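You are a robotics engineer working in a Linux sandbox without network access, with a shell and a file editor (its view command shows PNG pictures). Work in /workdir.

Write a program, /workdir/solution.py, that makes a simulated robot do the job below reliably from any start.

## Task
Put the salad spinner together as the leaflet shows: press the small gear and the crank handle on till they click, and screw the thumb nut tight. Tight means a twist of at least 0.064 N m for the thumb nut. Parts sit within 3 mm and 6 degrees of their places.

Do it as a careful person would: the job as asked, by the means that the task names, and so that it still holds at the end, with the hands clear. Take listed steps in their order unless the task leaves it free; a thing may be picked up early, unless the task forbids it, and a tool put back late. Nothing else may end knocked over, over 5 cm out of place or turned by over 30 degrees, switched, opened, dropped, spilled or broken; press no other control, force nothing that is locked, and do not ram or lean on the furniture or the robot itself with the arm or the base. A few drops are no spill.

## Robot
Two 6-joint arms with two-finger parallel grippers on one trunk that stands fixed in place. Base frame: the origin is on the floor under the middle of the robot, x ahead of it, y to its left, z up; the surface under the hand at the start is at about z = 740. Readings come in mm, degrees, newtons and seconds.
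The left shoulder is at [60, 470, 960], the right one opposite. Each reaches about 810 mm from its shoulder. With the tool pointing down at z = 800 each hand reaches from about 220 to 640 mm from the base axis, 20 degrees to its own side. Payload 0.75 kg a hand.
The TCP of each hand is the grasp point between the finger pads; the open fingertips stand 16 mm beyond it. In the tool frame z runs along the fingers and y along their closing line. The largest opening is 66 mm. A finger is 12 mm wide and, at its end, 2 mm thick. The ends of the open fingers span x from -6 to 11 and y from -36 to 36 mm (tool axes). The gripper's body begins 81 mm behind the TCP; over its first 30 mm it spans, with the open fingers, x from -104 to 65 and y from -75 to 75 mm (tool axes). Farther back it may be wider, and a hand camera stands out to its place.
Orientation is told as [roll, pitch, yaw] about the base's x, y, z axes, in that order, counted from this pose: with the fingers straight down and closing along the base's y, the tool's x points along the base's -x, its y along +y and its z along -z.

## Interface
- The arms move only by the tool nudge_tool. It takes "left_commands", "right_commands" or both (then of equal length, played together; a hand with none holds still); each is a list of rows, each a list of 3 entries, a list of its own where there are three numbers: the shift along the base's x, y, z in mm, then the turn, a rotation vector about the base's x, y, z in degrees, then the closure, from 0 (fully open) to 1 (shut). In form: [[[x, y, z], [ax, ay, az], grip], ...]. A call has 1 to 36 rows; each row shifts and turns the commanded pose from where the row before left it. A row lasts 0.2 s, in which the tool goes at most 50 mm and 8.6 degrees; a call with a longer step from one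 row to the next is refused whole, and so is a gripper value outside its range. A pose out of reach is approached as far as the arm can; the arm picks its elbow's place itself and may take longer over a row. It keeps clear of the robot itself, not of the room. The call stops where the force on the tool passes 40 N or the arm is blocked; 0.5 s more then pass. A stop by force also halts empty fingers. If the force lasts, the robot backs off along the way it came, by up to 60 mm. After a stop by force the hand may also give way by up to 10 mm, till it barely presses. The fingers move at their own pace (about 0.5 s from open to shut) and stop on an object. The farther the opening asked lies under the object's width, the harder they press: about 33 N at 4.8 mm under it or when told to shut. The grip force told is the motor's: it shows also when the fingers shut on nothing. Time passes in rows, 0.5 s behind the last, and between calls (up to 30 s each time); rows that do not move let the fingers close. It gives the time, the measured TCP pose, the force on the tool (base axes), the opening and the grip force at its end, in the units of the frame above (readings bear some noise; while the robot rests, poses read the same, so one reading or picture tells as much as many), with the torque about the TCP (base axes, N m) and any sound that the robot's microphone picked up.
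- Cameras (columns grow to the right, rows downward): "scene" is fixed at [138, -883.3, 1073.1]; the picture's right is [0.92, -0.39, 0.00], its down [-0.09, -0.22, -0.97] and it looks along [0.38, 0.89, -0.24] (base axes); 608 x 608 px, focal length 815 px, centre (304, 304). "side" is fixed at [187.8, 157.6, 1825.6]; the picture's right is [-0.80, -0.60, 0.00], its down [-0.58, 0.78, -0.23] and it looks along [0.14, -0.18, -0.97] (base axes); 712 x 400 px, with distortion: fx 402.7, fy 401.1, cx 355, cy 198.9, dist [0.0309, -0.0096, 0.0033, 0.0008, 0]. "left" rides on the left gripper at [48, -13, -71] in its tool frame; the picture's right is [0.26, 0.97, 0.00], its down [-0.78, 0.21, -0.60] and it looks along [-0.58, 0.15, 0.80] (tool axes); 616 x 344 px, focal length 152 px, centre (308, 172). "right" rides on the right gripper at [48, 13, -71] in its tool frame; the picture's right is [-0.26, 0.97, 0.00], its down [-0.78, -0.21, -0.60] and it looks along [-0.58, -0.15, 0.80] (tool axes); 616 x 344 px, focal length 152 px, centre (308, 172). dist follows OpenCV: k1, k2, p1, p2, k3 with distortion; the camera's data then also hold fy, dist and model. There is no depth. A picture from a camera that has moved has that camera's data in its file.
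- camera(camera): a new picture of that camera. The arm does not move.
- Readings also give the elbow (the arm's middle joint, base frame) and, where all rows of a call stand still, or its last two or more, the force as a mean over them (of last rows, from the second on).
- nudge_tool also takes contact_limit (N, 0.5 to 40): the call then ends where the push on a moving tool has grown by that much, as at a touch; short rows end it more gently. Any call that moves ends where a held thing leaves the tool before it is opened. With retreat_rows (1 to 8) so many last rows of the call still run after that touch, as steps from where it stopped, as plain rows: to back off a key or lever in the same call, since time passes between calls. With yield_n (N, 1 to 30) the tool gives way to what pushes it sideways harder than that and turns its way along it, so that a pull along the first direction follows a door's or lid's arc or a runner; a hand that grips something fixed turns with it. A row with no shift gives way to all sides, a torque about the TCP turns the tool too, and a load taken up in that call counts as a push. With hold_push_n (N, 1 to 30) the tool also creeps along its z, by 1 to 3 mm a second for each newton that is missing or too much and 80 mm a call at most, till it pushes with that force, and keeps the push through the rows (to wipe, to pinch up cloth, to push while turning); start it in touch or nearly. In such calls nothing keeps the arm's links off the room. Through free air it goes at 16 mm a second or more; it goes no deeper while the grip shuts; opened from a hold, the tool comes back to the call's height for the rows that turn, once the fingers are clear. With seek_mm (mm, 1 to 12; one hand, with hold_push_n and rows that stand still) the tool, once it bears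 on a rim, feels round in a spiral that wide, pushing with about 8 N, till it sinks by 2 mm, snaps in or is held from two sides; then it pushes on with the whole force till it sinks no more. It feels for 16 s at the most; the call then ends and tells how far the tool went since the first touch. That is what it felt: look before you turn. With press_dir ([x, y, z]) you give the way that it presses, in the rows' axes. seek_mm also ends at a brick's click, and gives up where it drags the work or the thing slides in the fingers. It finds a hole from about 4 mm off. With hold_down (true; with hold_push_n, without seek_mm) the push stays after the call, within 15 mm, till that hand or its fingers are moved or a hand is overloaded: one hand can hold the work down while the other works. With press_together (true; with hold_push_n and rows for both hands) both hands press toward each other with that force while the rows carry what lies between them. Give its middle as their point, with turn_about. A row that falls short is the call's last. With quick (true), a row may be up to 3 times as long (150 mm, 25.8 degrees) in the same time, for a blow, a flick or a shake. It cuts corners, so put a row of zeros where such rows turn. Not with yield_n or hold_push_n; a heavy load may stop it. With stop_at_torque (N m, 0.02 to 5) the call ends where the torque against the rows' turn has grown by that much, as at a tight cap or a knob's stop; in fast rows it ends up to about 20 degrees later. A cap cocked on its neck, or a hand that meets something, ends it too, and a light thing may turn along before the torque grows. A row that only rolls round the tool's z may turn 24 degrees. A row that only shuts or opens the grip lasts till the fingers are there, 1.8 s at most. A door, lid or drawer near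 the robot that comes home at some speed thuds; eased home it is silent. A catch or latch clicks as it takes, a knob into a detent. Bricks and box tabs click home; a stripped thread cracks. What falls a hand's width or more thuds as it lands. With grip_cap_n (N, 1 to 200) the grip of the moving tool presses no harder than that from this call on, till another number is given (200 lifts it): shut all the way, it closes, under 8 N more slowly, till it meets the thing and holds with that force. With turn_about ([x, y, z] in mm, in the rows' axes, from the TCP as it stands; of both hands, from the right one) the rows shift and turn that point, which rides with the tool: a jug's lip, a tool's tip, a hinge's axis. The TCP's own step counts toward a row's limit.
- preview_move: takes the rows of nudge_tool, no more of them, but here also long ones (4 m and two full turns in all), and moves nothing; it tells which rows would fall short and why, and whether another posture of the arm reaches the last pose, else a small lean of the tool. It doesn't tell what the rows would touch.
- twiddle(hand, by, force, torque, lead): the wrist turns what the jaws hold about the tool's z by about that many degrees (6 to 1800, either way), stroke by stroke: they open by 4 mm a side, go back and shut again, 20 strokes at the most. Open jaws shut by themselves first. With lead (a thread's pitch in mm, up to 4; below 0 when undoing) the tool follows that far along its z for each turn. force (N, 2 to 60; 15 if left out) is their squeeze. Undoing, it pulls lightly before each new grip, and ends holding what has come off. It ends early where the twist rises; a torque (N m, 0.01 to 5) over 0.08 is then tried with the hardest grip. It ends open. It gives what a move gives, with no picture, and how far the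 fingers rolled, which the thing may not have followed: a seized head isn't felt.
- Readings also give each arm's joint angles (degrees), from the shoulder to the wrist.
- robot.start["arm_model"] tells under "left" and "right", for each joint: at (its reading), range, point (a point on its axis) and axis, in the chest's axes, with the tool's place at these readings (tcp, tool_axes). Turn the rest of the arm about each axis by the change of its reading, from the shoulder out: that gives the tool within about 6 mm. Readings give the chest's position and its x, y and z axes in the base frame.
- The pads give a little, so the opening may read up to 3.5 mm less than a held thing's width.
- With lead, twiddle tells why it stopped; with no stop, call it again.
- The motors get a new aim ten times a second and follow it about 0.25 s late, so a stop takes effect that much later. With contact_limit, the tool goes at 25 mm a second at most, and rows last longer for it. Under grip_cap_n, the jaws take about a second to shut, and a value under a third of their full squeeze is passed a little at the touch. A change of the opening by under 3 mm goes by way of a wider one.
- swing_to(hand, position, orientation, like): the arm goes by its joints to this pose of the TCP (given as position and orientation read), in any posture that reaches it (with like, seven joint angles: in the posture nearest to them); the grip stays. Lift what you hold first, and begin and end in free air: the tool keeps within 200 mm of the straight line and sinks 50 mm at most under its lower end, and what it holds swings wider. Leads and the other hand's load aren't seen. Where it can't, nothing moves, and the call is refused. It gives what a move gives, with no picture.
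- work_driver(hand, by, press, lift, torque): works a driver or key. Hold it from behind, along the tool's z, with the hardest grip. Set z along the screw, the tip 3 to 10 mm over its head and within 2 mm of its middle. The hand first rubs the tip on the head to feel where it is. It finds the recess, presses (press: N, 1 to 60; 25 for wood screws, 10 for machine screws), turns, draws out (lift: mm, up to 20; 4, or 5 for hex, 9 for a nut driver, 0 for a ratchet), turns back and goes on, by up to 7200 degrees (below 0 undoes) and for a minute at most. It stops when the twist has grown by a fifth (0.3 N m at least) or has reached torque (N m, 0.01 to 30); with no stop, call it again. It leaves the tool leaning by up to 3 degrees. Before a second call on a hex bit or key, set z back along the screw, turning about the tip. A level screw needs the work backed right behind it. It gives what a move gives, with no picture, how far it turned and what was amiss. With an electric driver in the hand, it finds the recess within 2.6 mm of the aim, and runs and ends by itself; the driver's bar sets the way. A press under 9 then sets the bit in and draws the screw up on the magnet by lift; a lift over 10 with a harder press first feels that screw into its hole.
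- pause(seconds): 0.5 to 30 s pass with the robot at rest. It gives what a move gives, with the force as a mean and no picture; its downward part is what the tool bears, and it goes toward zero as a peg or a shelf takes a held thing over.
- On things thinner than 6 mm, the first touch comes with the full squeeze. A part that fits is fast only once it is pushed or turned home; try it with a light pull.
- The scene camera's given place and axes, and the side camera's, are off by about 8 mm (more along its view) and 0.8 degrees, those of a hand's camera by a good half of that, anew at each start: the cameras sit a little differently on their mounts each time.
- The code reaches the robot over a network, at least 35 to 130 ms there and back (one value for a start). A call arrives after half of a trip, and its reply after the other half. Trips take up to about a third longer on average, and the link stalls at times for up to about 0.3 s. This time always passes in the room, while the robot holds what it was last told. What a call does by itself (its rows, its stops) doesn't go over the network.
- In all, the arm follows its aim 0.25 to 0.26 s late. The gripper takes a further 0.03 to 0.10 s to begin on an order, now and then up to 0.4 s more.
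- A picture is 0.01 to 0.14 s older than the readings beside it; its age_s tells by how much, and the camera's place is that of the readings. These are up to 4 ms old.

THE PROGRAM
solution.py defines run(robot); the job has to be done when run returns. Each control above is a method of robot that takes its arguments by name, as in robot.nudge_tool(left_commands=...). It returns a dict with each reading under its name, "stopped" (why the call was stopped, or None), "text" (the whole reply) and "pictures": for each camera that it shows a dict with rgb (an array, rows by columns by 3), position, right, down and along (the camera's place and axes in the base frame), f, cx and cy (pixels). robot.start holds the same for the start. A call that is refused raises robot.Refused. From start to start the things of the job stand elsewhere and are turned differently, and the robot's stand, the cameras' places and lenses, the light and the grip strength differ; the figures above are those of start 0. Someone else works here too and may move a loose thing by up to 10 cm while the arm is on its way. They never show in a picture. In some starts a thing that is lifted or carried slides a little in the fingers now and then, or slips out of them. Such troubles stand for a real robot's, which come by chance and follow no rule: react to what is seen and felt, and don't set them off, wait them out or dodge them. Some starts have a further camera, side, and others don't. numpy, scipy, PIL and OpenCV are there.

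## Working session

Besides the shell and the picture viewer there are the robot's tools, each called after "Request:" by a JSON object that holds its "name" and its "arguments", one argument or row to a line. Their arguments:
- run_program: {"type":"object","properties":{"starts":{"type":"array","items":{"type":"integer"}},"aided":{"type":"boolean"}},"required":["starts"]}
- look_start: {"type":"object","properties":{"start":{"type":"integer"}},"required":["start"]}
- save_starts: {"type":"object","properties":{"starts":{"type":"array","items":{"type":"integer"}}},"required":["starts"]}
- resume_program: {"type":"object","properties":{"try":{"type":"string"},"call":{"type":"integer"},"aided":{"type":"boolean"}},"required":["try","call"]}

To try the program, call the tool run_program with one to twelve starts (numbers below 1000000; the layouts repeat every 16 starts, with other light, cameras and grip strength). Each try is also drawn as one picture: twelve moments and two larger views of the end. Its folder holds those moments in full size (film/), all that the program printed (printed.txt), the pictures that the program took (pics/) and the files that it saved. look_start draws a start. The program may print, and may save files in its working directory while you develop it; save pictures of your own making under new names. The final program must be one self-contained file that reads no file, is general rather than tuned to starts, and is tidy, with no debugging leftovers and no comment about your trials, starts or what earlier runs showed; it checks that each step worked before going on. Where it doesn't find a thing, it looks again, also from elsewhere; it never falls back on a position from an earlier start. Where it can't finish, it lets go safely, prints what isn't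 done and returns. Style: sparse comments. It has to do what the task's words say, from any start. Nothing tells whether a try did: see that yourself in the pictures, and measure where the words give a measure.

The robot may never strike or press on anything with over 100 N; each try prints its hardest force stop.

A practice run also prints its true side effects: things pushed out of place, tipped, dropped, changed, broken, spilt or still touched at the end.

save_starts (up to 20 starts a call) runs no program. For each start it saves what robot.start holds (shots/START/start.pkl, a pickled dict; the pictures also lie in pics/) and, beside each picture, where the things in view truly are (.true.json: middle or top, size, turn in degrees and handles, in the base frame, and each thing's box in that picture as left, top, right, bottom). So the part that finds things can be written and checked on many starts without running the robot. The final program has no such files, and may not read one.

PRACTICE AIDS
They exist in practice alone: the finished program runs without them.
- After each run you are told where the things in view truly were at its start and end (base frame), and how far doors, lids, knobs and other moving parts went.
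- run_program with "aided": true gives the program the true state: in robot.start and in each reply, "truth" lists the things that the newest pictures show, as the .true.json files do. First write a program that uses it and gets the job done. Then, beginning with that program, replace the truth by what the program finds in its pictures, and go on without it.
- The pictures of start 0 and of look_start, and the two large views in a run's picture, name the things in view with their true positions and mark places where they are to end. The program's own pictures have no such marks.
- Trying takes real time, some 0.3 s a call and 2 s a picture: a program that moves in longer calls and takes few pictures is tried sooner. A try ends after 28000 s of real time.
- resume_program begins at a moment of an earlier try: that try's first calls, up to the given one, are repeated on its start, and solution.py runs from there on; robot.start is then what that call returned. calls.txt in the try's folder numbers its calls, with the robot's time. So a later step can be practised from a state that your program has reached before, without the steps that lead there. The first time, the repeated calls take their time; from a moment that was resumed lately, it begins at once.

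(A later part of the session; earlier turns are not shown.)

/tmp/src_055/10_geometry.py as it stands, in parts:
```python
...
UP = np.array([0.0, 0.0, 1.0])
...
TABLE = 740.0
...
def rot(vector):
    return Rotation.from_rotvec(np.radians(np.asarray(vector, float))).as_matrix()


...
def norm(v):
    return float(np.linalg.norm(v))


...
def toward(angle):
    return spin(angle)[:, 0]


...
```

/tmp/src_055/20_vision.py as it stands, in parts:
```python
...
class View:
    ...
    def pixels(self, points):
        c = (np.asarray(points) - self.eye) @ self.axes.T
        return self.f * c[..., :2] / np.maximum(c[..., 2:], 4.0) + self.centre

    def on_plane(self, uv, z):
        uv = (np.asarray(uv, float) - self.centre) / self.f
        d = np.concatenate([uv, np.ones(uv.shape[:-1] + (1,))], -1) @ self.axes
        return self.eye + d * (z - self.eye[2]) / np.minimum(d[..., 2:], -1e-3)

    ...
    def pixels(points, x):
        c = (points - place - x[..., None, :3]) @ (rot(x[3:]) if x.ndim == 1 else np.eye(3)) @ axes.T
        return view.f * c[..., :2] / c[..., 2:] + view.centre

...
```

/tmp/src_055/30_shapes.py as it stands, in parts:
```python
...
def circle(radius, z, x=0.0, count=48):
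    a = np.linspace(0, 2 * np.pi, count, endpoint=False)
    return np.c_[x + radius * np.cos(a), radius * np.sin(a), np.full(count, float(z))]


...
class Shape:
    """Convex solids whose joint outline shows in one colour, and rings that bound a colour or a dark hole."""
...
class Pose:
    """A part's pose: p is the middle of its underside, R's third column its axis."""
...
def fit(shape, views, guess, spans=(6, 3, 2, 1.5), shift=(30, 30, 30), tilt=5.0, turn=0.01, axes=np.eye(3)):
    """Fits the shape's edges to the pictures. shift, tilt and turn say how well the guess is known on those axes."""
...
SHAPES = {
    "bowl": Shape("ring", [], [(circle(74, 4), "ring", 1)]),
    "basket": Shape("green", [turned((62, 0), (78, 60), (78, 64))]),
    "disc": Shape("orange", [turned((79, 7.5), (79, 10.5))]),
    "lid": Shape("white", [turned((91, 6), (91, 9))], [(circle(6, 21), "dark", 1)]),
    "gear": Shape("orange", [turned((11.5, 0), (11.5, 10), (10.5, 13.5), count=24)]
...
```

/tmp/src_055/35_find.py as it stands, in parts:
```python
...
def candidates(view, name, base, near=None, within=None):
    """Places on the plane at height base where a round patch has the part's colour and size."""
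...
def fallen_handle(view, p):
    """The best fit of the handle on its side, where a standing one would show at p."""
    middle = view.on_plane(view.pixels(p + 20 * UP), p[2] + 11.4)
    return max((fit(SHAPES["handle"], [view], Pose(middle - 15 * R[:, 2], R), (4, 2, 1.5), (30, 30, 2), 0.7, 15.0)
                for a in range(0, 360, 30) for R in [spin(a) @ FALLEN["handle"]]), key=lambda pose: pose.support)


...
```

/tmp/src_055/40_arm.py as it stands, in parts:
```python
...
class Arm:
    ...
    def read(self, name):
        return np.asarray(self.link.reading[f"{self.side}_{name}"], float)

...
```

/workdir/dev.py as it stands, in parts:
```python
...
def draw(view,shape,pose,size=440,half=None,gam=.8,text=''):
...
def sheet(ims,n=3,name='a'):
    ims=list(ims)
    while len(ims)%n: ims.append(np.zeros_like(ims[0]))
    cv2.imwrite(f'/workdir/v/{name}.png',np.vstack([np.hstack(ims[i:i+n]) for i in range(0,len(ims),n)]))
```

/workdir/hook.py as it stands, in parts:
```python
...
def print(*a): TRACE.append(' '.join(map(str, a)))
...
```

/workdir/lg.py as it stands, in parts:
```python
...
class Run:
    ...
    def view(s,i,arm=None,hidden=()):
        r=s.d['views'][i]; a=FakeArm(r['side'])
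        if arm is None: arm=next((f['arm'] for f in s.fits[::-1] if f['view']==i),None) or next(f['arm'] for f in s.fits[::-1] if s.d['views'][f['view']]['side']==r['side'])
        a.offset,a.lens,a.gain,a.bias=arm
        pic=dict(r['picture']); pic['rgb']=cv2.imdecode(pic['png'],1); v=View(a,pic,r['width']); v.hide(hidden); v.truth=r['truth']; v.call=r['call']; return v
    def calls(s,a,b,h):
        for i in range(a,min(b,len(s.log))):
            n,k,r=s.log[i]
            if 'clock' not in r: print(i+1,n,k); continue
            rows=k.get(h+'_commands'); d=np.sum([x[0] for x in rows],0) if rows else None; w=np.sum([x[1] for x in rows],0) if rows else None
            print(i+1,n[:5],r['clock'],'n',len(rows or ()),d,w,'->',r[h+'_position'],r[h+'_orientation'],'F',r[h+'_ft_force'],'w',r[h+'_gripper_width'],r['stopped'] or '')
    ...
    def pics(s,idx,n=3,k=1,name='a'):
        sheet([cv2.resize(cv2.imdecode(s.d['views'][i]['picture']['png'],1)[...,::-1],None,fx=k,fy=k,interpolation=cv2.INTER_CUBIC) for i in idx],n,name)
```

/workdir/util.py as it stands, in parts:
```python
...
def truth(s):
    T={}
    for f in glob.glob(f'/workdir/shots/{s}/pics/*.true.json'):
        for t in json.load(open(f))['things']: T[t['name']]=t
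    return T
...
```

```bash
cd /workdir && cat src/20_vision.py lg.py sm.py fin.py ed.py
```

```text
# ---------------------------------------------------------------- pictures

def mount(side):
    """Nominal place and axes (rows: right, down, along) of a hand's camera in its tool frame."""
    s = -SIDE[side]
    along = unit([-0.5767, -0.1526 * s, 0.8025])
    right = unit([-0.256 * s, 0.9667, 0])
    right = unit(right - along * (along @ right))
    return np.array([48.05, 12.8 * s, -70.8]), np.array([right, np.cross(along, right), along])


def finger_edges(width):
    """Points and tangents on the outline of both fingers, in the tool frame."""
    points, tangents = [], []
    for s in (1, -1):
        for a, b, t in (((8.65, 2.0, 15.65), (15.55, 16.6, -18), np.linspace(0.08, 1, 24)),
                        ((-1.04, 0.14, 15.65), (8.65, 0.14, 15.65), np.linspace(0.2, 0.8, 6)),
                        ((-25.2, 6.8, -52), (-1.04, 0.11, 15.65), np.linspace(0, 0.95, 36))):
            a, b = (np.array([x, s * (width / 2 + y), z]) for x, y, z in (a, b))
            points.append(a + (b - a) * t[:, None])
            tangents.append(np.tile(unit(b - a) * s, (len(t), 1)))
    return np.vstack(points), np.vstack(tangents)


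FINGER_SLICES = [(15.65, -1.0, 8.7, 0.0, 2.0), (-18, -13.0, 15.6, 0.0, 16.6), (-35, -19.0, 24.0, 2.0, 26.0),
                 (-52, -25.2, 31.0, 5.0, 33.0), (-62, -27.0, 28.0, 5.0, 33.0)]


def finger_solids(width):
    for s in (1, -1):
        boxes = [[(x, s * (width / 2 + y), z) for x in (x0, x1) for y in (y0, y1)]
                 for z, x0, x1, y0, y1 in FINGER_SLICES]
        for a, b in zip(boxes, boxes[1:]):
            yield np.array(a + b)


class View:
    """One picture of a hand's camera, with the pose that the arm read for its tool."""

    def __init__(self, arm, picture, width):
        self.arm, self.width = arm, width
        self.rgb = np.asarray(picture["rgb"], np.float32)
        self.f, self.centre = picture["f"], np.array([picture["cx"], picture["cy"]]) - 0.5
        place, axes = mount(arm.side)
        u, _, v = np.linalg.svd(np.array([picture["right"], picture["down"], picture["along"]]).T @ axes)
        self.read = np.asarray(picture["position"], float) - u @ v @ place - arm.bias, u @ v
        self.hidden, self.maps = [], {}
        self.place()

    def place(self):
        self.p, self.R = self.arm.forward(inverse(self.arm.side, *self.read))
        place, axes = self.arm.lens
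        self.eye, self.axes = self.p + self.R @ place, axes @ self.R.T
        return self

    def hide(self, solids):
        self.hidden = list(solids)
        self.maps.pop("clear", None)

    def pixels(self, points):
        c = (np.asarray(points) - self.eye) @ self.axes.T
        return self.f * c[..., :2] / np.maximum(c[..., 2:], 4.0) + self.centre

    def on_plane(self, uv, z):
        uv = (np.asarray(uv, float) - self.centre) / self.f
        d = np.concatenate([uv, np.ones(uv.shape[:-1] + (1,))], -1) @ self.axes
        return self.eye + d * (z - self.eye[2]) / np.minimum(d[..., 2:], -1e-3)

    def clear(self):
        """1 where neither the fingers nor what they hold hide the room."""
        if "clear" not in self.maps:
            mask = np.ones(self.rgb.shape[:2], np.uint8)
            for solid in [self.p + s @ self.R.T for s in finger_solids(self.width)] + self.hidden:
                uv = self.pixels(solid).astype(np.float32)
                cv2.fillConvexPoly(mask, np.rint(cv2.convexHull(uv)).astype(np.int32), 0)
            mask[0] = mask[-50:] = mask[:, [0, -1]] = 0
            self.maps["clear"] = cv2.erode(mask, np.ones((3, 3), np.uint8)).astype(np.float32)
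        return self.maps["clear"]

    def colour(self, name):
        """How much each pixel looks like that colour, 0 to 1."""
        if name not in self.maps:
            r, g, b = np.moveaxis(gaussian_filter(self.rgb, (0.5, 0.5, 0)) * self.arm.gain + 5, 2, 0)
            rg, gb = np.log(r / g), np.log(g / b)
            self.maps[name] = {
                "green": lambda: ramp(-rg, 0.02, 0.22) * ramp(gb, 0.1, 0.26),
                "ring": lambda: ramp(-rg, -0.08, 0.1) * ramp(gb, 0.03, 0.1),
                "orange": lambda: ramp(rg, 0.28, 0.46) * ramp(gb / np.maximum(rg, 0.3), 0.45, 0.75),
                "red": lambda: ramp(rg - 1.3 * gb, 0.0, 0.35) * ramp(rg, 0.15, 0.4),
                "white": lambda: ramp(-np.hypot(rg - 0.03, gb - 0.07), -0.27, -0.12) * ramp(g, 70, 125),
                "wood": lambda: ramp(-np.hypot(rg - 0.22, (gb - 0.36) * 0.7), -0.17, -0.11) * ramp(g, 55, 75),
                "dark": lambda: -np.log(r + g + b + 60) * 1.5,
            }[name]().astype(np.float32)
        return self.maps[name]

    def sample(self, image, uv):
        return map_coordinates(image, [uv[..., 1], uv[..., 0]], order=1, mode="nearest")

    def edges(self, uv, normals, colour, span):
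        """Where the colour ends along each outward normal, and how sure that is."""
        s = np.arange(-span - 3, span + 3.01, 0.25)
        line = uv[:, None] + s[None, :, None] * normals[:, None]
        slopes = [gaussian_filter1d(self.sample(layer, line), 2.6, axis=1, order=1) * 4
                  for layer in np.moveaxis(self.rgb, 2, 0)]
        strength = np.sqrt(sum(g ** 2 for g in slopes))
        like = gaussian_filter1d(self.sample(self.colour(colour), line), 2, axis=1)
        gate = np.clip(np.roll(like, 7, 1) - np.roll(like, -7, 1), 0, 1)
        peak = (strength >= np.roll(strength, 1, 1)) & (strength > np.roll(strength, -1, 1))
        score = np.sqrt(np.minimum(strength, 60)) * gate * peak * (1 - 0.35 * (s / (span + 1)) ** 2)
        i, k = np.arange(len(uv)), np.argmax(score[:, 12:-12], 1) + 12
        a, b, c = strength[i, k - 1], strength[i, k], strength[i, k + 1]
        offset = s[k] + 0.25 * np.clip(0.5 * (a - c) / np.minimum(a - 2 * b + c, -1e-6), -1, 1)
        return uv + offset[:, None] * normals, ramp(score[i, k], 0.25, 1.8)

    def from_above(self, image, z, corner, size, step):
        """The image laid flat on the plane at height z; rows run along x, columns along y."""
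        x, y = np.meshgrid(*(corner[i] + step * np.arange(size[i]) for i in (0, 1)), indexing="ij")
        uv = self.pixels(np.dstack([x, y, np.full(x.shape, z)])).astype(np.float32)
        return cv2.remap(image, uv[..., 0], uv[..., 1], cv2.INTER_LINEAR)


def calibrate_lens(side, views):
    """The camera's true place on the gripper, from the outline of the open fingers against all that lay behind them."""
    place, axes = mount(side)
    view = copy(views[0])
    view.rgb = np.max([v.rgb for v in views], 0)
    light = view.rgb.sum(2)
    finger = ramp(-light / np.percentile(light, 70), -0.85, -0.42)
    view.maps = {"finger": finger}
    points, tangents = finger_edges(np.mean([v.width for v in views]))

    def pixels(points, x):
        c = (points - place - x[..., None, :3]) @ (rot(x[3:]) if x.ndim == 1 else np.eye(3)) @ axes.T
        return view.f * c[..., :2] / c[..., 2:] + view.centre

    def normals(x):
        t = pixels(points + 0.1 * tangents, x) - pixels(points, x)
        return np.c_[t[:, 1], -t[:, 0]] / np.linalg.norm(t, axis=1)[:, None]

    def refine(x):
        for span in (4, 3, 2):
            n = normals(x)
            edges, sure = view.edges(pixels(points, x), n, "finger", span)
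            x, _ = solve(lambda v: np.sum((pixels(points, v) - edges) * n, 1) * sure, x, span / 7,
                         lambda v: v * np.repeat([0.07, 1.2], 3))
        return x

    def contrast(x):
        uv, n = pixels(points, x), 1.5 * normals(x)
        return np.sum(view.sample(finger, uv - n) - view.sample(finger, uv + n)) - 2 * x[3:] @ x[3:]

    grid = np.mgrid[-16:16.1:1, -13:13.1:1, -19.5:19.6:1.5].reshape(3, -1).T
    uv = np.clip(np.rint(pixels(points, grid)).astype(int), 0, np.array(light.shape[::-1]) - 1)
    slope = sum(gaussian_filter(finger, 2, order=order)[uv[..., 1], uv[..., 0]] @ normals(np.zeros(6))[:, i]
                for i, order in enumerate([(0, 1), (1, 0)]))
    starts = []
    for _ in range(8):
        starts.append(grid[np.argmin(slope)])
        slope[np.linalg.norm(grid - starts[-1], axis=1) < 3] = 0
    x = max((refine(np.r_[start, 0, 0, 0]) for start in starts), key=contrast)
    return place + x[:3], axes @ rot(x[3:]).T


def white_balance(view):
    """Channel gains that give the table top its usual colour."""
    top = view.from_above(view.rgb * view.clear()[..., None], TABLE, (260, -550), (100, 275), 4.0).reshape(-1, 3) + 5
    ratios = np.log(top[:, :2] / top[:, 1:])
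    usual = middle = np.array([0.22, 0.35])
    for radius in (0.17, 0.1, 0.07):
        wood = (np.linalg.norm(ratios - middle, axis=1) < radius) & (top[:, 1] > 60)
        if wood.sum() < 200:
            return np.ones(3)
        middle = np.median(ratios[wood], 0)
    return np.exp([usual[0] - middle[0], 0, middle[1] - usual[1]]) * 130 / np.median(top[wood, 1])
from dev import *
def ori(o): return Rotation.from_euler('xyz',o,degrees=True).as_matrix()@DOWN
class Run:
    def __init__(s,tag):
        s.dir=glob.glob(f'/workdir/runs/{tag}*/')[0]; s.d=pickle.load(open(s.dir+'log.pkl','rb')); s.log=s.d['log']; s.fits=s.d['fits']; s.cache={}
    def view(s,i,arm=None,hidden=()):
        r=s.d['views'][i]; a=FakeArm(r['side'])
        if arm is None: arm=next((f['arm'] for f in s.fits[::-1] if f['view']==i),None) or next(f['arm'] for f in s.fits[::-1] if s.d['views'][f['view']]['side']==r['side'])
        a.offset,a.lens,a.gain,a.bias=arm
        pic=dict(r['picture']); pic['rgb']=cv2.imdecode(pic['png'],1); v=View(a,pic,r['width']); v.hide(hidden); v.truth=r['truth']; v.call=r['call']; return v
    def calls(s,a,b,h):
        for i in range(a,min(b,len(s.log))):
            n,k,r=s.log[i]
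            if 'clock' not in r: print(i+1,n,k); continue
            rows=k.get(h+'_commands'); d=np.sum([x[0] for x in rows],0) if rows else None; w=np.sum([x[1] for x in rows],0) if rows else None
            print(i+1,n[:5],r['clock'],'n',len(rows or ()),d,w,'->',r[h+'_position'],r[h+'_orientation'],'F',r[h+'_ft_force'],'w',r[h+'_gripper_width'],r['stopped'] or '')
    def show(s,sel,n=5,size=380,name='a'):
        ims=[]
        for f in sel:
            v=s.view(f['view'],f['arm'],f['hidden']); p,R,su,c=f['result']
            ims.append(draw(v,STUD_TIP if f['name']=='stud' else WHEEL_FROM_BELOW if f['name']=='below' else SHAPES[f['name']],Pose(p,R),size,text=f"v{f['view']} {f['name']} {f['by']} {su:.2f}/{c}"))
        sheet(ims,n,name)
    def pics(s,idx,n=3,k=1,name='a'):
        sheet([cv2.resize(cv2.imdecode(s.d['views'][i]['picture']['png'],1)[...,::-1],None,fx=k,fy=k,interpolation=cv2.INTER_CUBIC) for i in idx],n,name)
import sys,glob,re
# short summary of runs: sm.py 031
for d in sorted(glob.glob(f'/workdir/runs/{sys.argv[1]}*/')):
    print('#####',d); L=open((glob.glob(d+'trace.txt') or [d+'printed.txt'])[0]).read().splitlines(); dips=0
    for l in L:
        if ' dip:' in l: dips+=1
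        if l.startswith('=='): print(l.split()[1]+'@'+l.split()[4]+'/'+str(dips),end=' '); dips=0
        if re.search(r'Trouble|BLOCKED.*,\d\d+\.\d$|MOVED|search|NOT DONE|Traceback|Error|heard: (?!snap)|stopped(?!.*torque)|False',l): print('\n',l[:170])
    print()
import sys,glob,pickle,numpy as np
np.set_printoptions(precision=1,suppress=True,linewidth=200)
for tag in sys.argv[1:]:
  for d in sorted(glob.glob(f'/workdir/runs/{tag}*/')):
    L=pickle.load(open(d+'log.pkl','rb'))['log']; T={}
    for n,k,r in L:
        for t in r.get('truth',[]): T[t['name'].split()[-1]]=t
    c=lambda n:np.array(T[n]['centre'][:2])
    print(d[-12:],' '.join(f"{n}{c(n)-c('bowl')} z{T[n]['foot_top_z'][0]} t{T[n].get('tilt')}" for n in('basket','disc','lid','gear')), [ (T[n]['foot_top_z'][0],T[n].get('tilt')) for n in ('wheel','nut','handle')])
print(T['lid'])
def sub(f,a,b,n=1):
    f='/workdir/'+f; s=open(f).read(); assert s.count(a)==n,(f,a,s.count(a)); open(f,'w').write(s.replace(a,b))
J='src/50_job.py'; A='src/40_arm.py'; F='src/35_find.py'; S='src/30_shapes.py'; V='src/20_vision.py'
```

```bash
cd /workdir && ls runs | tail -12 && d=$(ls -d runs/057*113*/) && grep -n "" $d/trace.txt | sed -n '/INJECT handle/,$p' | head -40 | cut -c1-220
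```

```text
055_start91
055_start94
055_start95
056_start94
057_start112
057_start113
057_start114
057_start115
057_start96
057_start97
057_start98
057_start99
164:Trouble INJECT handle at 224/412 -> T(416,-203 z739 y34 t83)
165:Trouble: injected.
166: 557 inspect: wheel (392.2,27.6,841.7 y-48 t0.1 s0.67/174) T(396,23 z841 y-48 t0)
167: 563 search: handle (423.2,-215.6,751.9 y32 t83.0 s0.71/34) T(416,-203 z739 y34 t83)
168:   [568] stopped in row 3 (right hand): the force on the tool passed its limit at 43 N (the readings are from after the stop); the commanded pose is now the measured one
169: 568 lower: BLOCKED 7.7,6.7,42.9
170:   [573] stopped in row 3 (right hand): the force on the tool passed its limit at 40 N (the readings are from after the stop); the commanded pose is now the measured one
171: 573 lower: BLOCKED 8.4,3.2,40.2
172:   [578] stopped in row 3 (right hand): the force on the tool passed its limit at 42 N (the readings are from after the stop); the commanded pose is now the measured one
173: 578 lower: BLOCKED 6.5,5.3,40.6
174:   [583] stopped in row 3 (right hand): the force on the tool passed its limit at 43 N (the readings are from after the stop); the commanded pose is now the measured one
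175: 583 lower: BLOCKED 7.5,3.8,39.6
176:   [588] stopped in row 3 (right hand): the force on the tool passed its limit at 42 N (the readings are from after the stop); the commanded pose is now the measured one
177: 588 lower: BLOCKED 7.9,5.1,40.2
178:Trouble: the handle could not be gripped.
179:   [595] stopped in row 3 (right hand): the force on the tool passed its limit at 56 N (the readings are from after the stop); the commanded pose is now the measured one
180: 595 lower: BLOCKED 8.8,3.3,36.8
181:   [600] stopped in row 2 (right hand): the force on the tool passed its limit at 46 N (the readings are from after the stop); the commanded pose is now the measured one
182: 600 lower: BLOCKED 6.5,5.0,37.5
183:   [605] stopped in row 2 (right hand): the force on the tool passed its limit at 45 N (the readings are from after the stop); the commanded pose is now the measured one
184: 605 lower: BLOCKED 8.3,3.2,36.9
185:   [610] stopped in row 2 (right hand): the force on the tool passed its limit at 43 N (the readings are from after the stop); the commanded pose is now the measured one
186: 610 lower: BLOCKED 7.1,4.9,37.0
187:   [615] stopped in row 2 (right hand): the force on the tool passed its limit at 45 N (the readings are from after the stop); the commanded pose is now the measured one
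188: 615 lower: BLOCKED 8.6,4.0,36.5
189:   [620] stopped in row 2 (right hand): the force on the tool passed its limit at 53 N (the readings are from after the stop); the commanded pose is now the measured one
190: 620 lower: BLOCKED 7.8,4.7,35.8
191:Trouble: the handle could not be gripped.
192:   [627] stopped in row 2 (right hand): the force on the tool passed its limit at 51 N (the readings are from after the stop); the commanded pose is now the measured one
193: 627 lower: BLOCKED 6.9,2.6,34.5
194:   [632] stopped in row 2 (right hand): the force on the tool passed its limit at 46 N (the readings are from after the stop); the commanded pose is now the measured one
195: 632 lower: BLOCKED 6.1,4.6,36.0
196:   [637] stopped in row 2 (right hand): the force on the tool passed its limit at 42 N (the readings are from after the stop); the commanded pose is now the measured one
197: 637 lower: BLOCKED 6.5,3.8,35.0
198:   [642] stopped in row 2 (right hand): the force on the tool passed its limit at 43 N (the readings are from after the stop); the commanded pose is now the measured one
199: 642 lower: BLOCKED 7.2,2.1,34.5
200:   [647] stopped in row 2 (right hand): the force on the tool passed its limit at 52 N (the readings are from after the stop); the commanded pose is now the measured one
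201: 647 lower: BLOCKED 7.4,3.6,33.9
202:   [652] stopped in row 2 (right hand): the force on the tool passed its limit at 44 N (the readings are from after the stop); the commanded pose is now the measured one
203: 652 lower: BLOCKED 7.3,2.9,34.0
```

```bash
cd /workdir && cat > t71.py <<'E'
from lg import *
r=Run('057_start113')
r.calls(560,572,'right')
for i in (566,567): print(r.log[i][2]['right_joint angles'], r.log[i][2]['right_elbow'])
T={}
for n,k,x in r.log[:570]:
    for t in x.get('truth',[]): T[t['name'].split()[-1]]=t
for n,t in T.items(): print(n,t['centre'],t.get('size'),t.get('foot_top_z'))
idx=[i for i,v in enumerate(r.d['views']) if 560<v['call']<575]; print(idx,[r.d['views'][i]['call'] for i in idx])
r.pics(idx[:4],2,1)
E
python3 t71.py; ls runs/057_start113 runs/057_start113/film
```

```text
561 nudge 714.2 n 4 [  4.94   3.88 118.51] [ 0.54 -1.56  0.74] -> [388.5, -418.0, 919.3] [2.1, -11.0, 4.3] F [-0.8, -1.1, -3.0] w 66.0 
562 nudge 715.5 n 3 [-0.62  2.95 -5.09] [-1.73 12.32  0.3 ] -> [388.6, -413.8, 920.1] [1.6, 0.5, 4.9] F [-5.8, -0.9, -1.0] w 66.0 
563 camera {'camera': 'right'}
564 nudge 720.8 n 20 [ 14.18 224.67  -3.72] [-36.48  11.45 110.63] -> [404.0, -189.2, 914.8] [0.4, 32.9, 118.3] F [-5.0, -5.2, -1.0] w 66.0 
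565 nudge 721.9 n 3 [  -3.01   -4.92 -117.34] [-0.38 -1.66  0.1 ] -> [404.3, -193.9, 806.0] [-2.0, 33.8, 117.3] F [0.2, 0.4, 5.8] w 66.0 
566 camera {'camera': 'right'}
567 nudge 723.2 n 1 [  5.68   2.44 -18.87] [ 0.32 -0.24 -0.51] -> [412.6, -187.1, 803.9] [-1.6, 33.1, 120.7] F [-11.4, -16.1, 30.1] w 40.2 
568 nudge 724.2 n 3 [-11.37  -8.37 -28.26] [-1.38 -0.01 -3.09] -> [413.6, -186.4, 803.5] [-1.4, 32.7, 121.4] F [-1.8, -2.9, 3.4] w 40.2 stopped in row 3 (right hand): the force on the tool passed its limit at 43 N (the readings are from after the stop); the commanded pose is now the measured one
569 nudge 725.8 n 5 [ 2.4   1.92 53.24] [ 0.95 -0.53 -0.06] -> [413.7, -186.3, 846.6] [-1.5, 33.1, 121.3] F [0.9, 0.4, -5.4] w 40.2 
570 nudge 726.8 n 2 [-13.65 -10.98 -60.32] [-2.45  0.76 -3.48] -> [404.4, -195.4, 803.3] [-1.5, 33.8, 117.3] F [0.6, 0.4, 5.2] w 66.4 
571 camera {'camera': 'right'}
572 nudge 728.6 n 1 [  3.82   5.88 -15.74] [ 0.51 -0.61  0.2 ] -> [413.4, -190.1, 801.3] [-1.6, 33.2, 120.2] F [-7.0, -13.6, 25.9] w 39.9 
[52.0, 39.4, 0.0, 88.1, -34.0, 68.0, -51.8] [205.6, -282.7, 1154.6]
[51.9, 39.4, 0.0, 88.1, -33.9, 67.7, -52.5] [205.6, -282.7, 1154.6]
bowl [337.0, 29.0, 783.0] [176.0, 176.0, 86.0] [740.0, 826.0]
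basket [337.0, 29.0, 781.0] [156.0, 156.0, 64.0] [749.0, 813.0]
disc [337.0, 30.0, 829.0] [158.0, 158.0, 44.0] [807.0, 851.0]
lid [336.0, 31.0, 847.0] [182.0, 182.0, 54.0] [820.0, 874.0]
wheel [394.0, 29.0, 859.0] [95.0, 75.0, 37.0] [841.0, 878.0]
gear [337.0, 30.0, 848.0] [33.0, 33.0, 14.0] [841.0, 855.0]
nut [387.0, 36.0, 870.0] [28.0, 28.0, 14.0] [863.0, 877.0]
handle [416.0, -203.0, 755.0] [24.0, 24.0, 30.0] [739.0, 772.0]
tray [429.0, 334.0, 746.0] [300.0, 340.0, 12.0] [740.0, 752.0]
leaflet [804.0, 90.0, 873.0] [420.0, 193.0, 265.0] [740.0, 1005.0]
napkin [447.0, -586.0, 758.0] None None
towel [727.0, -593.0, 756.0] None None
[94, 95, 96] [563, 566, 571]
runs/057_start113:
calls.txt
film
film.png
log.pkl
pics
printed.txt
solution.py
trace.txt

runs/057_start113/film:
00_0s.png
01_51s.png
02_90s.png
03_116s.png
04_161s.png
05_222s.png
06_307s.png
07_424s.png
08_588s.png
09_687s.png
10_803s.png
11_894s.png
```

View /workdir/v/a.png

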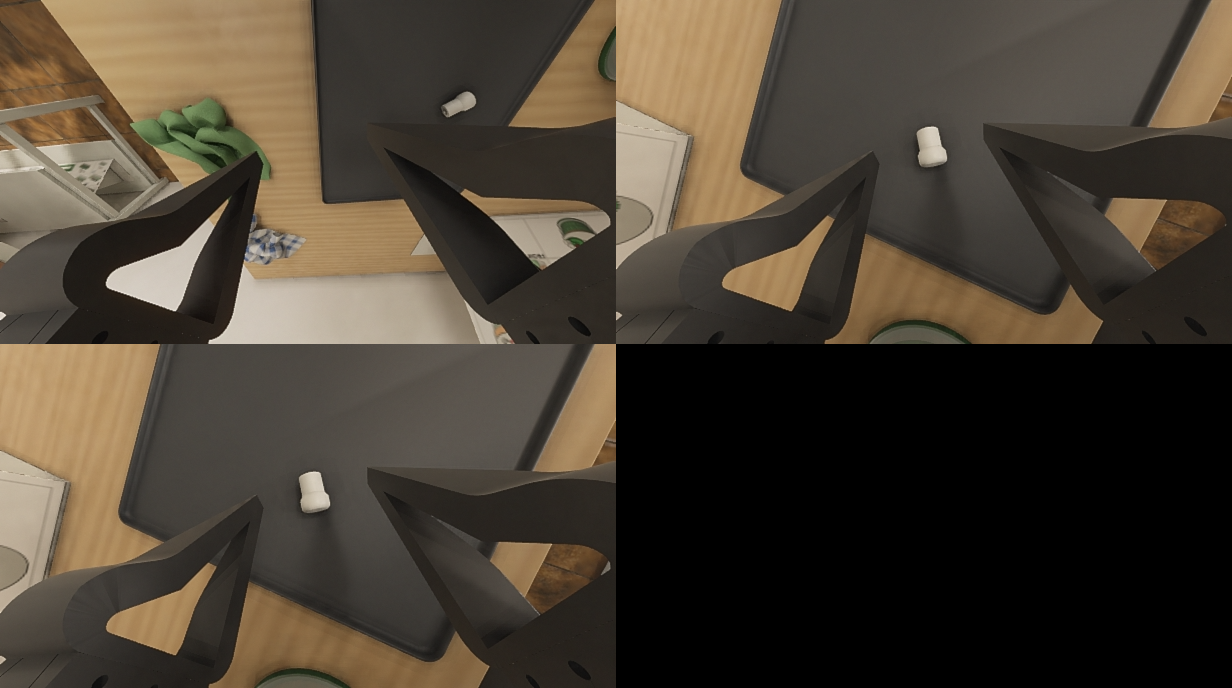

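```bash
cd /workdir && for t in 033 034 044 045 046 047; do for d in runs/${t}_*; do f=$d/trace.txt; [ -f $f ] || f=$d/printed.txt; grep -H -A3 -E "slipped|left the|thud" $f | grep -E "slipped|search|left the" | cut -c1-190 | sed 's/runs\///; s/trace.txt//'; done; done | head -70
```

```text
033_start24/printed.txt:   [85] stopped in row 1 (left hand): the held thing left the tool; the commanded pose is now the measured one
033_start26/printed.txt:   [182] stopped in row 3 (right hand): the held thing left the tool; the commanded pose is now the measured one
034_start35/:   [84] stopped in row 11 (left hand): the held thing left the tool; the commanded pose is now the measured one
034_start35/- 95 search: basket (423.4,307.3,746.3 y-0 t5.0 s1.00/92) T(420,310 z741 y-122 t4)
034_start36/:   [241] stopped in row 6 (right hand): the held thing left the tool; the commanded pose is now the measured one
034_start36/- 264 search: wheel (431.2,-406.6,744.2 y172 t0.1 s0.63/108) T(423,-402 z744 y172 t0)
034_start38/:   [91] stopped in row 3 (left hand): the held thing left the tool; the commanded pose is now the measured one
044_start66/:   [107] stopped in row 3 (left hand): the held thing left the tool; the commanded pose is now the measured one
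044_start68/:   [37] stopped in row 11 (right hand): the held thing left the tool; the commanded pose is now the measured one
044_start72/:   [161] stopped in row 1 (right hand): the held thing left the tool; the commanded pose is now the measured one
045_start76/:   [116] stopped in row 1 (left hand): the held thing left the tool; the commanded pose is now the measured one
045_start78/:   [234] stopped in row 6 (right hand): the held thing left the tool; the commanded pose is now the measured one
045_start83/:   [157] stopped in row 3 (right hand): the held thing left the tool; the commanded pose is now the measured one
045_start85/:   [149] stopped in row 1 (left hand): the held thing left the tool; the commanded pose is now the measured one
045_start85/:   [273] stopped in row 1 (right hand): the held thing left the tool; the commanded pose is now the measured one
045_start86/:   [110] stopped in row 1 (left hand): the held thing left the tool; the commanded pose is now the measured one
045_start86/:   [200] stopped in row 5 (right hand): the held thing left the tool; the commanded pose is now the measured one
```

```bash
cd /workdir && cp -r src /tmp/src_057 && cat > t72.py <<'E'
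from lg import *
r=Run('057_start96')
print(open(r.dir+'trace.txt').read().split('INJECT handle')[1][:1500])
sel=[f for f in r.fits if f['name']=='handle']
last=None
vs=sorted({f['view'] for f in sel if r.d['views'][f['view']]['truth'].get('handle',{}).get('tilt',0)>150 and f['by2'] in('detect',) })
print(vs)
INV=rot([180,0,0])
BELOW=Shape("white",SHAPES["handle"].solids,[(circle(4.3,0),"dark",1)])
ims=[]
for i in vs[:8]:
    v=r.view(i); t=v.truth['handle']; c=np.array(t['centre'],float)
    cand=candidates(v,'handle',TABLE+2,c,60)
    if not cand: print(i,'none'); continue
    p,s=cand[0]
    up=max((fit(SHAPES['handle'],[v],Pose(p+sh),(4,2,1.5),(30,30,3),0.7) for sh in [0]+[3*toward(a) for a in range(0,360,90)]),key=lambda q:q.support)
    m=v.on_plane(v.pixels(p+20*UP),p[2]+12)
    a=fit(SHAPES['handle'],[v],Pose(m+18*UP,INV),(4,2,1.5),(30,30,2),0.7)
    b=fit(BELOW,[v],Pose(m+18*UP,INV),(4,2,1.5),(30,30,2),0.7)
    l=fallen_handle(v,p)
    print(i,t['centre'],t['tilt'],f'score {s:.2f} up {up.support:.2f} inv {a.support:.2f} {a.p} below {b.support:.2f} lying {l.support:.2f} dist {norm(v.eye-p):.0f}')
    ims.append(draw(v,BELOW,b,300))
sheet(ims,4,'a')
E
python3 t72.py
```

```text
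 at 90/370 -> T(552,-333 z744 y146 t180)
Trouble: injected.
 492 inspect: wheel (383.2,-44.5,841.3 y-92 t0.5 s0.78/194) T(387,-57 z841 y-92 t0)
 532 pick: handle (549.2,-327.1,745.1 y0 t0.1 s0.73/40) r lean1 q6 61 str512 w22.0 held 2.0,0.0,24.4 T(556,-333 z772 y147 t178)
 535 measure: gap 37.3 off -6.2,-3.6 held 2.8,-0.2,24.0 s0.53 w21.8 (375.0,-97.9,900.1 y93 t9.5) T(381,-99 z899 y-121 t179) F-0 on (383.2,-44.8,841.6 y-92 t0.6 s0.83/55)
 539 measure: gap 23.8 off 0.2,1.0 held 2.8,0.0,26.0 s0.54 w21.8 (381.1,-93.6,886.6 y93 t7.0) T(385,-96 z886 y-120 t171) F2 on (383.0,-44.9,841.6 y-92 t0.8 s0.77/62)
 540 dip: (379.2,-95.2,875.1 y93 t8.5) T(384,-97 z874 y-121 t173) F2
 541 lid_under_handle: t3.0 s0.68 T(383,3 z819 y-85 t0) T(387,-57 z839 y-92 t2)
 542 push: 0.0 (378.7,-95.5,875.2 y93 t8.7) T(383,-98 z874 y-121 t173) F0
 543 lid_under_handle: t0.3 s0.75 T(383,3 z820 y-85 t0) T(387,-57 z839 y-92 t2)
 545 push: 0.0 (381.4,-93.3,874.9 y93 t0.5) T(384,-97 z873 y-121 t165) F-1
 546 lid_under_handle: t0.3 s0.70 T(383,5 z820 y-84 t0) T(388,-55 z839 y-90 t2)
 560 push: 16 (380.2,-98.8,851.6 y93 t1.3) T(382,-102 z850 y-121 t156) F3
Trouble: the handle does not click on.
 561 free_place: 540.0,-332.0,744.0
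 572 push: 0.0 (540.0,-331.7,742.0 y59 t0.0) T(538,-335 z741 y-154 t156) F0
 574 put_aside: r lean15 q6 0 str446 (540.0,-331.7,742.0 y59 t0.0) T(545,-337 z744 y-154 t180)
 577 inspect: wheel (386.0,-45.3,841.1 y-74 t0.3 s0.75/180) T(393,-57 z841 y-74 t0)
 586 pick: handle (541.3,-333.
[82, 83, 84, 85, 86, 94, 142, 150, 151, 152, 153, 154, 155, 157, 158, 159, 160, 161, 162]
82 [552.0, -333.0, 759.0] 180 score 0.79 up 0.41 inv 1.00 [ 548.54 -329.54  774.93] below 0.93 lying 0.62 dist 170
83 [552.0, -333.0, 759.0] 180 score 0.79 up 0.62 inv 1.00 [ 548.97 -329.33  774.24] below 0.94 lying 0.60 dist 154
84 [552.0, -332.0, 759.0] 180 score 0.71 up 0.66 inv 1.00 [ 549.05 -328.32  774.29] below 0.98 lying 0.53 dist 157
85 [551.0, -333.0, 759.0] 180 score 0.79 up 0.69 inv 0.98 [ 548.97 -329.02  774.34] below 0.99 lying 0.60 dist 153
86 [553.0, -332.0, 759.0] 180 score 0.66 up 0.63 inv 1.00 [ 550.61 -328.69  774.27] below 0.91 lying 0.61 dist 152
94 [545.0, -337.0, 759.0] 180 score 0.73 up 0.61 inv 1.00 [ 542.76 -333.76  774.34] below 0.98 lying 0.57 dist 156
142 [547.0, -333.0, 759.0] 180 score 0.80 up 0.63 inv 0.98 [ 544.74 -329.7   774.25] below 0.99 lying 0.70 dist 163
150 [547.0, -334.0, 759.0] 180 score 0.80 up 0.58 inv 1.00 [ 544.36 -330.71  774.01] below 0.99 lying 0.65 dist 162
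```

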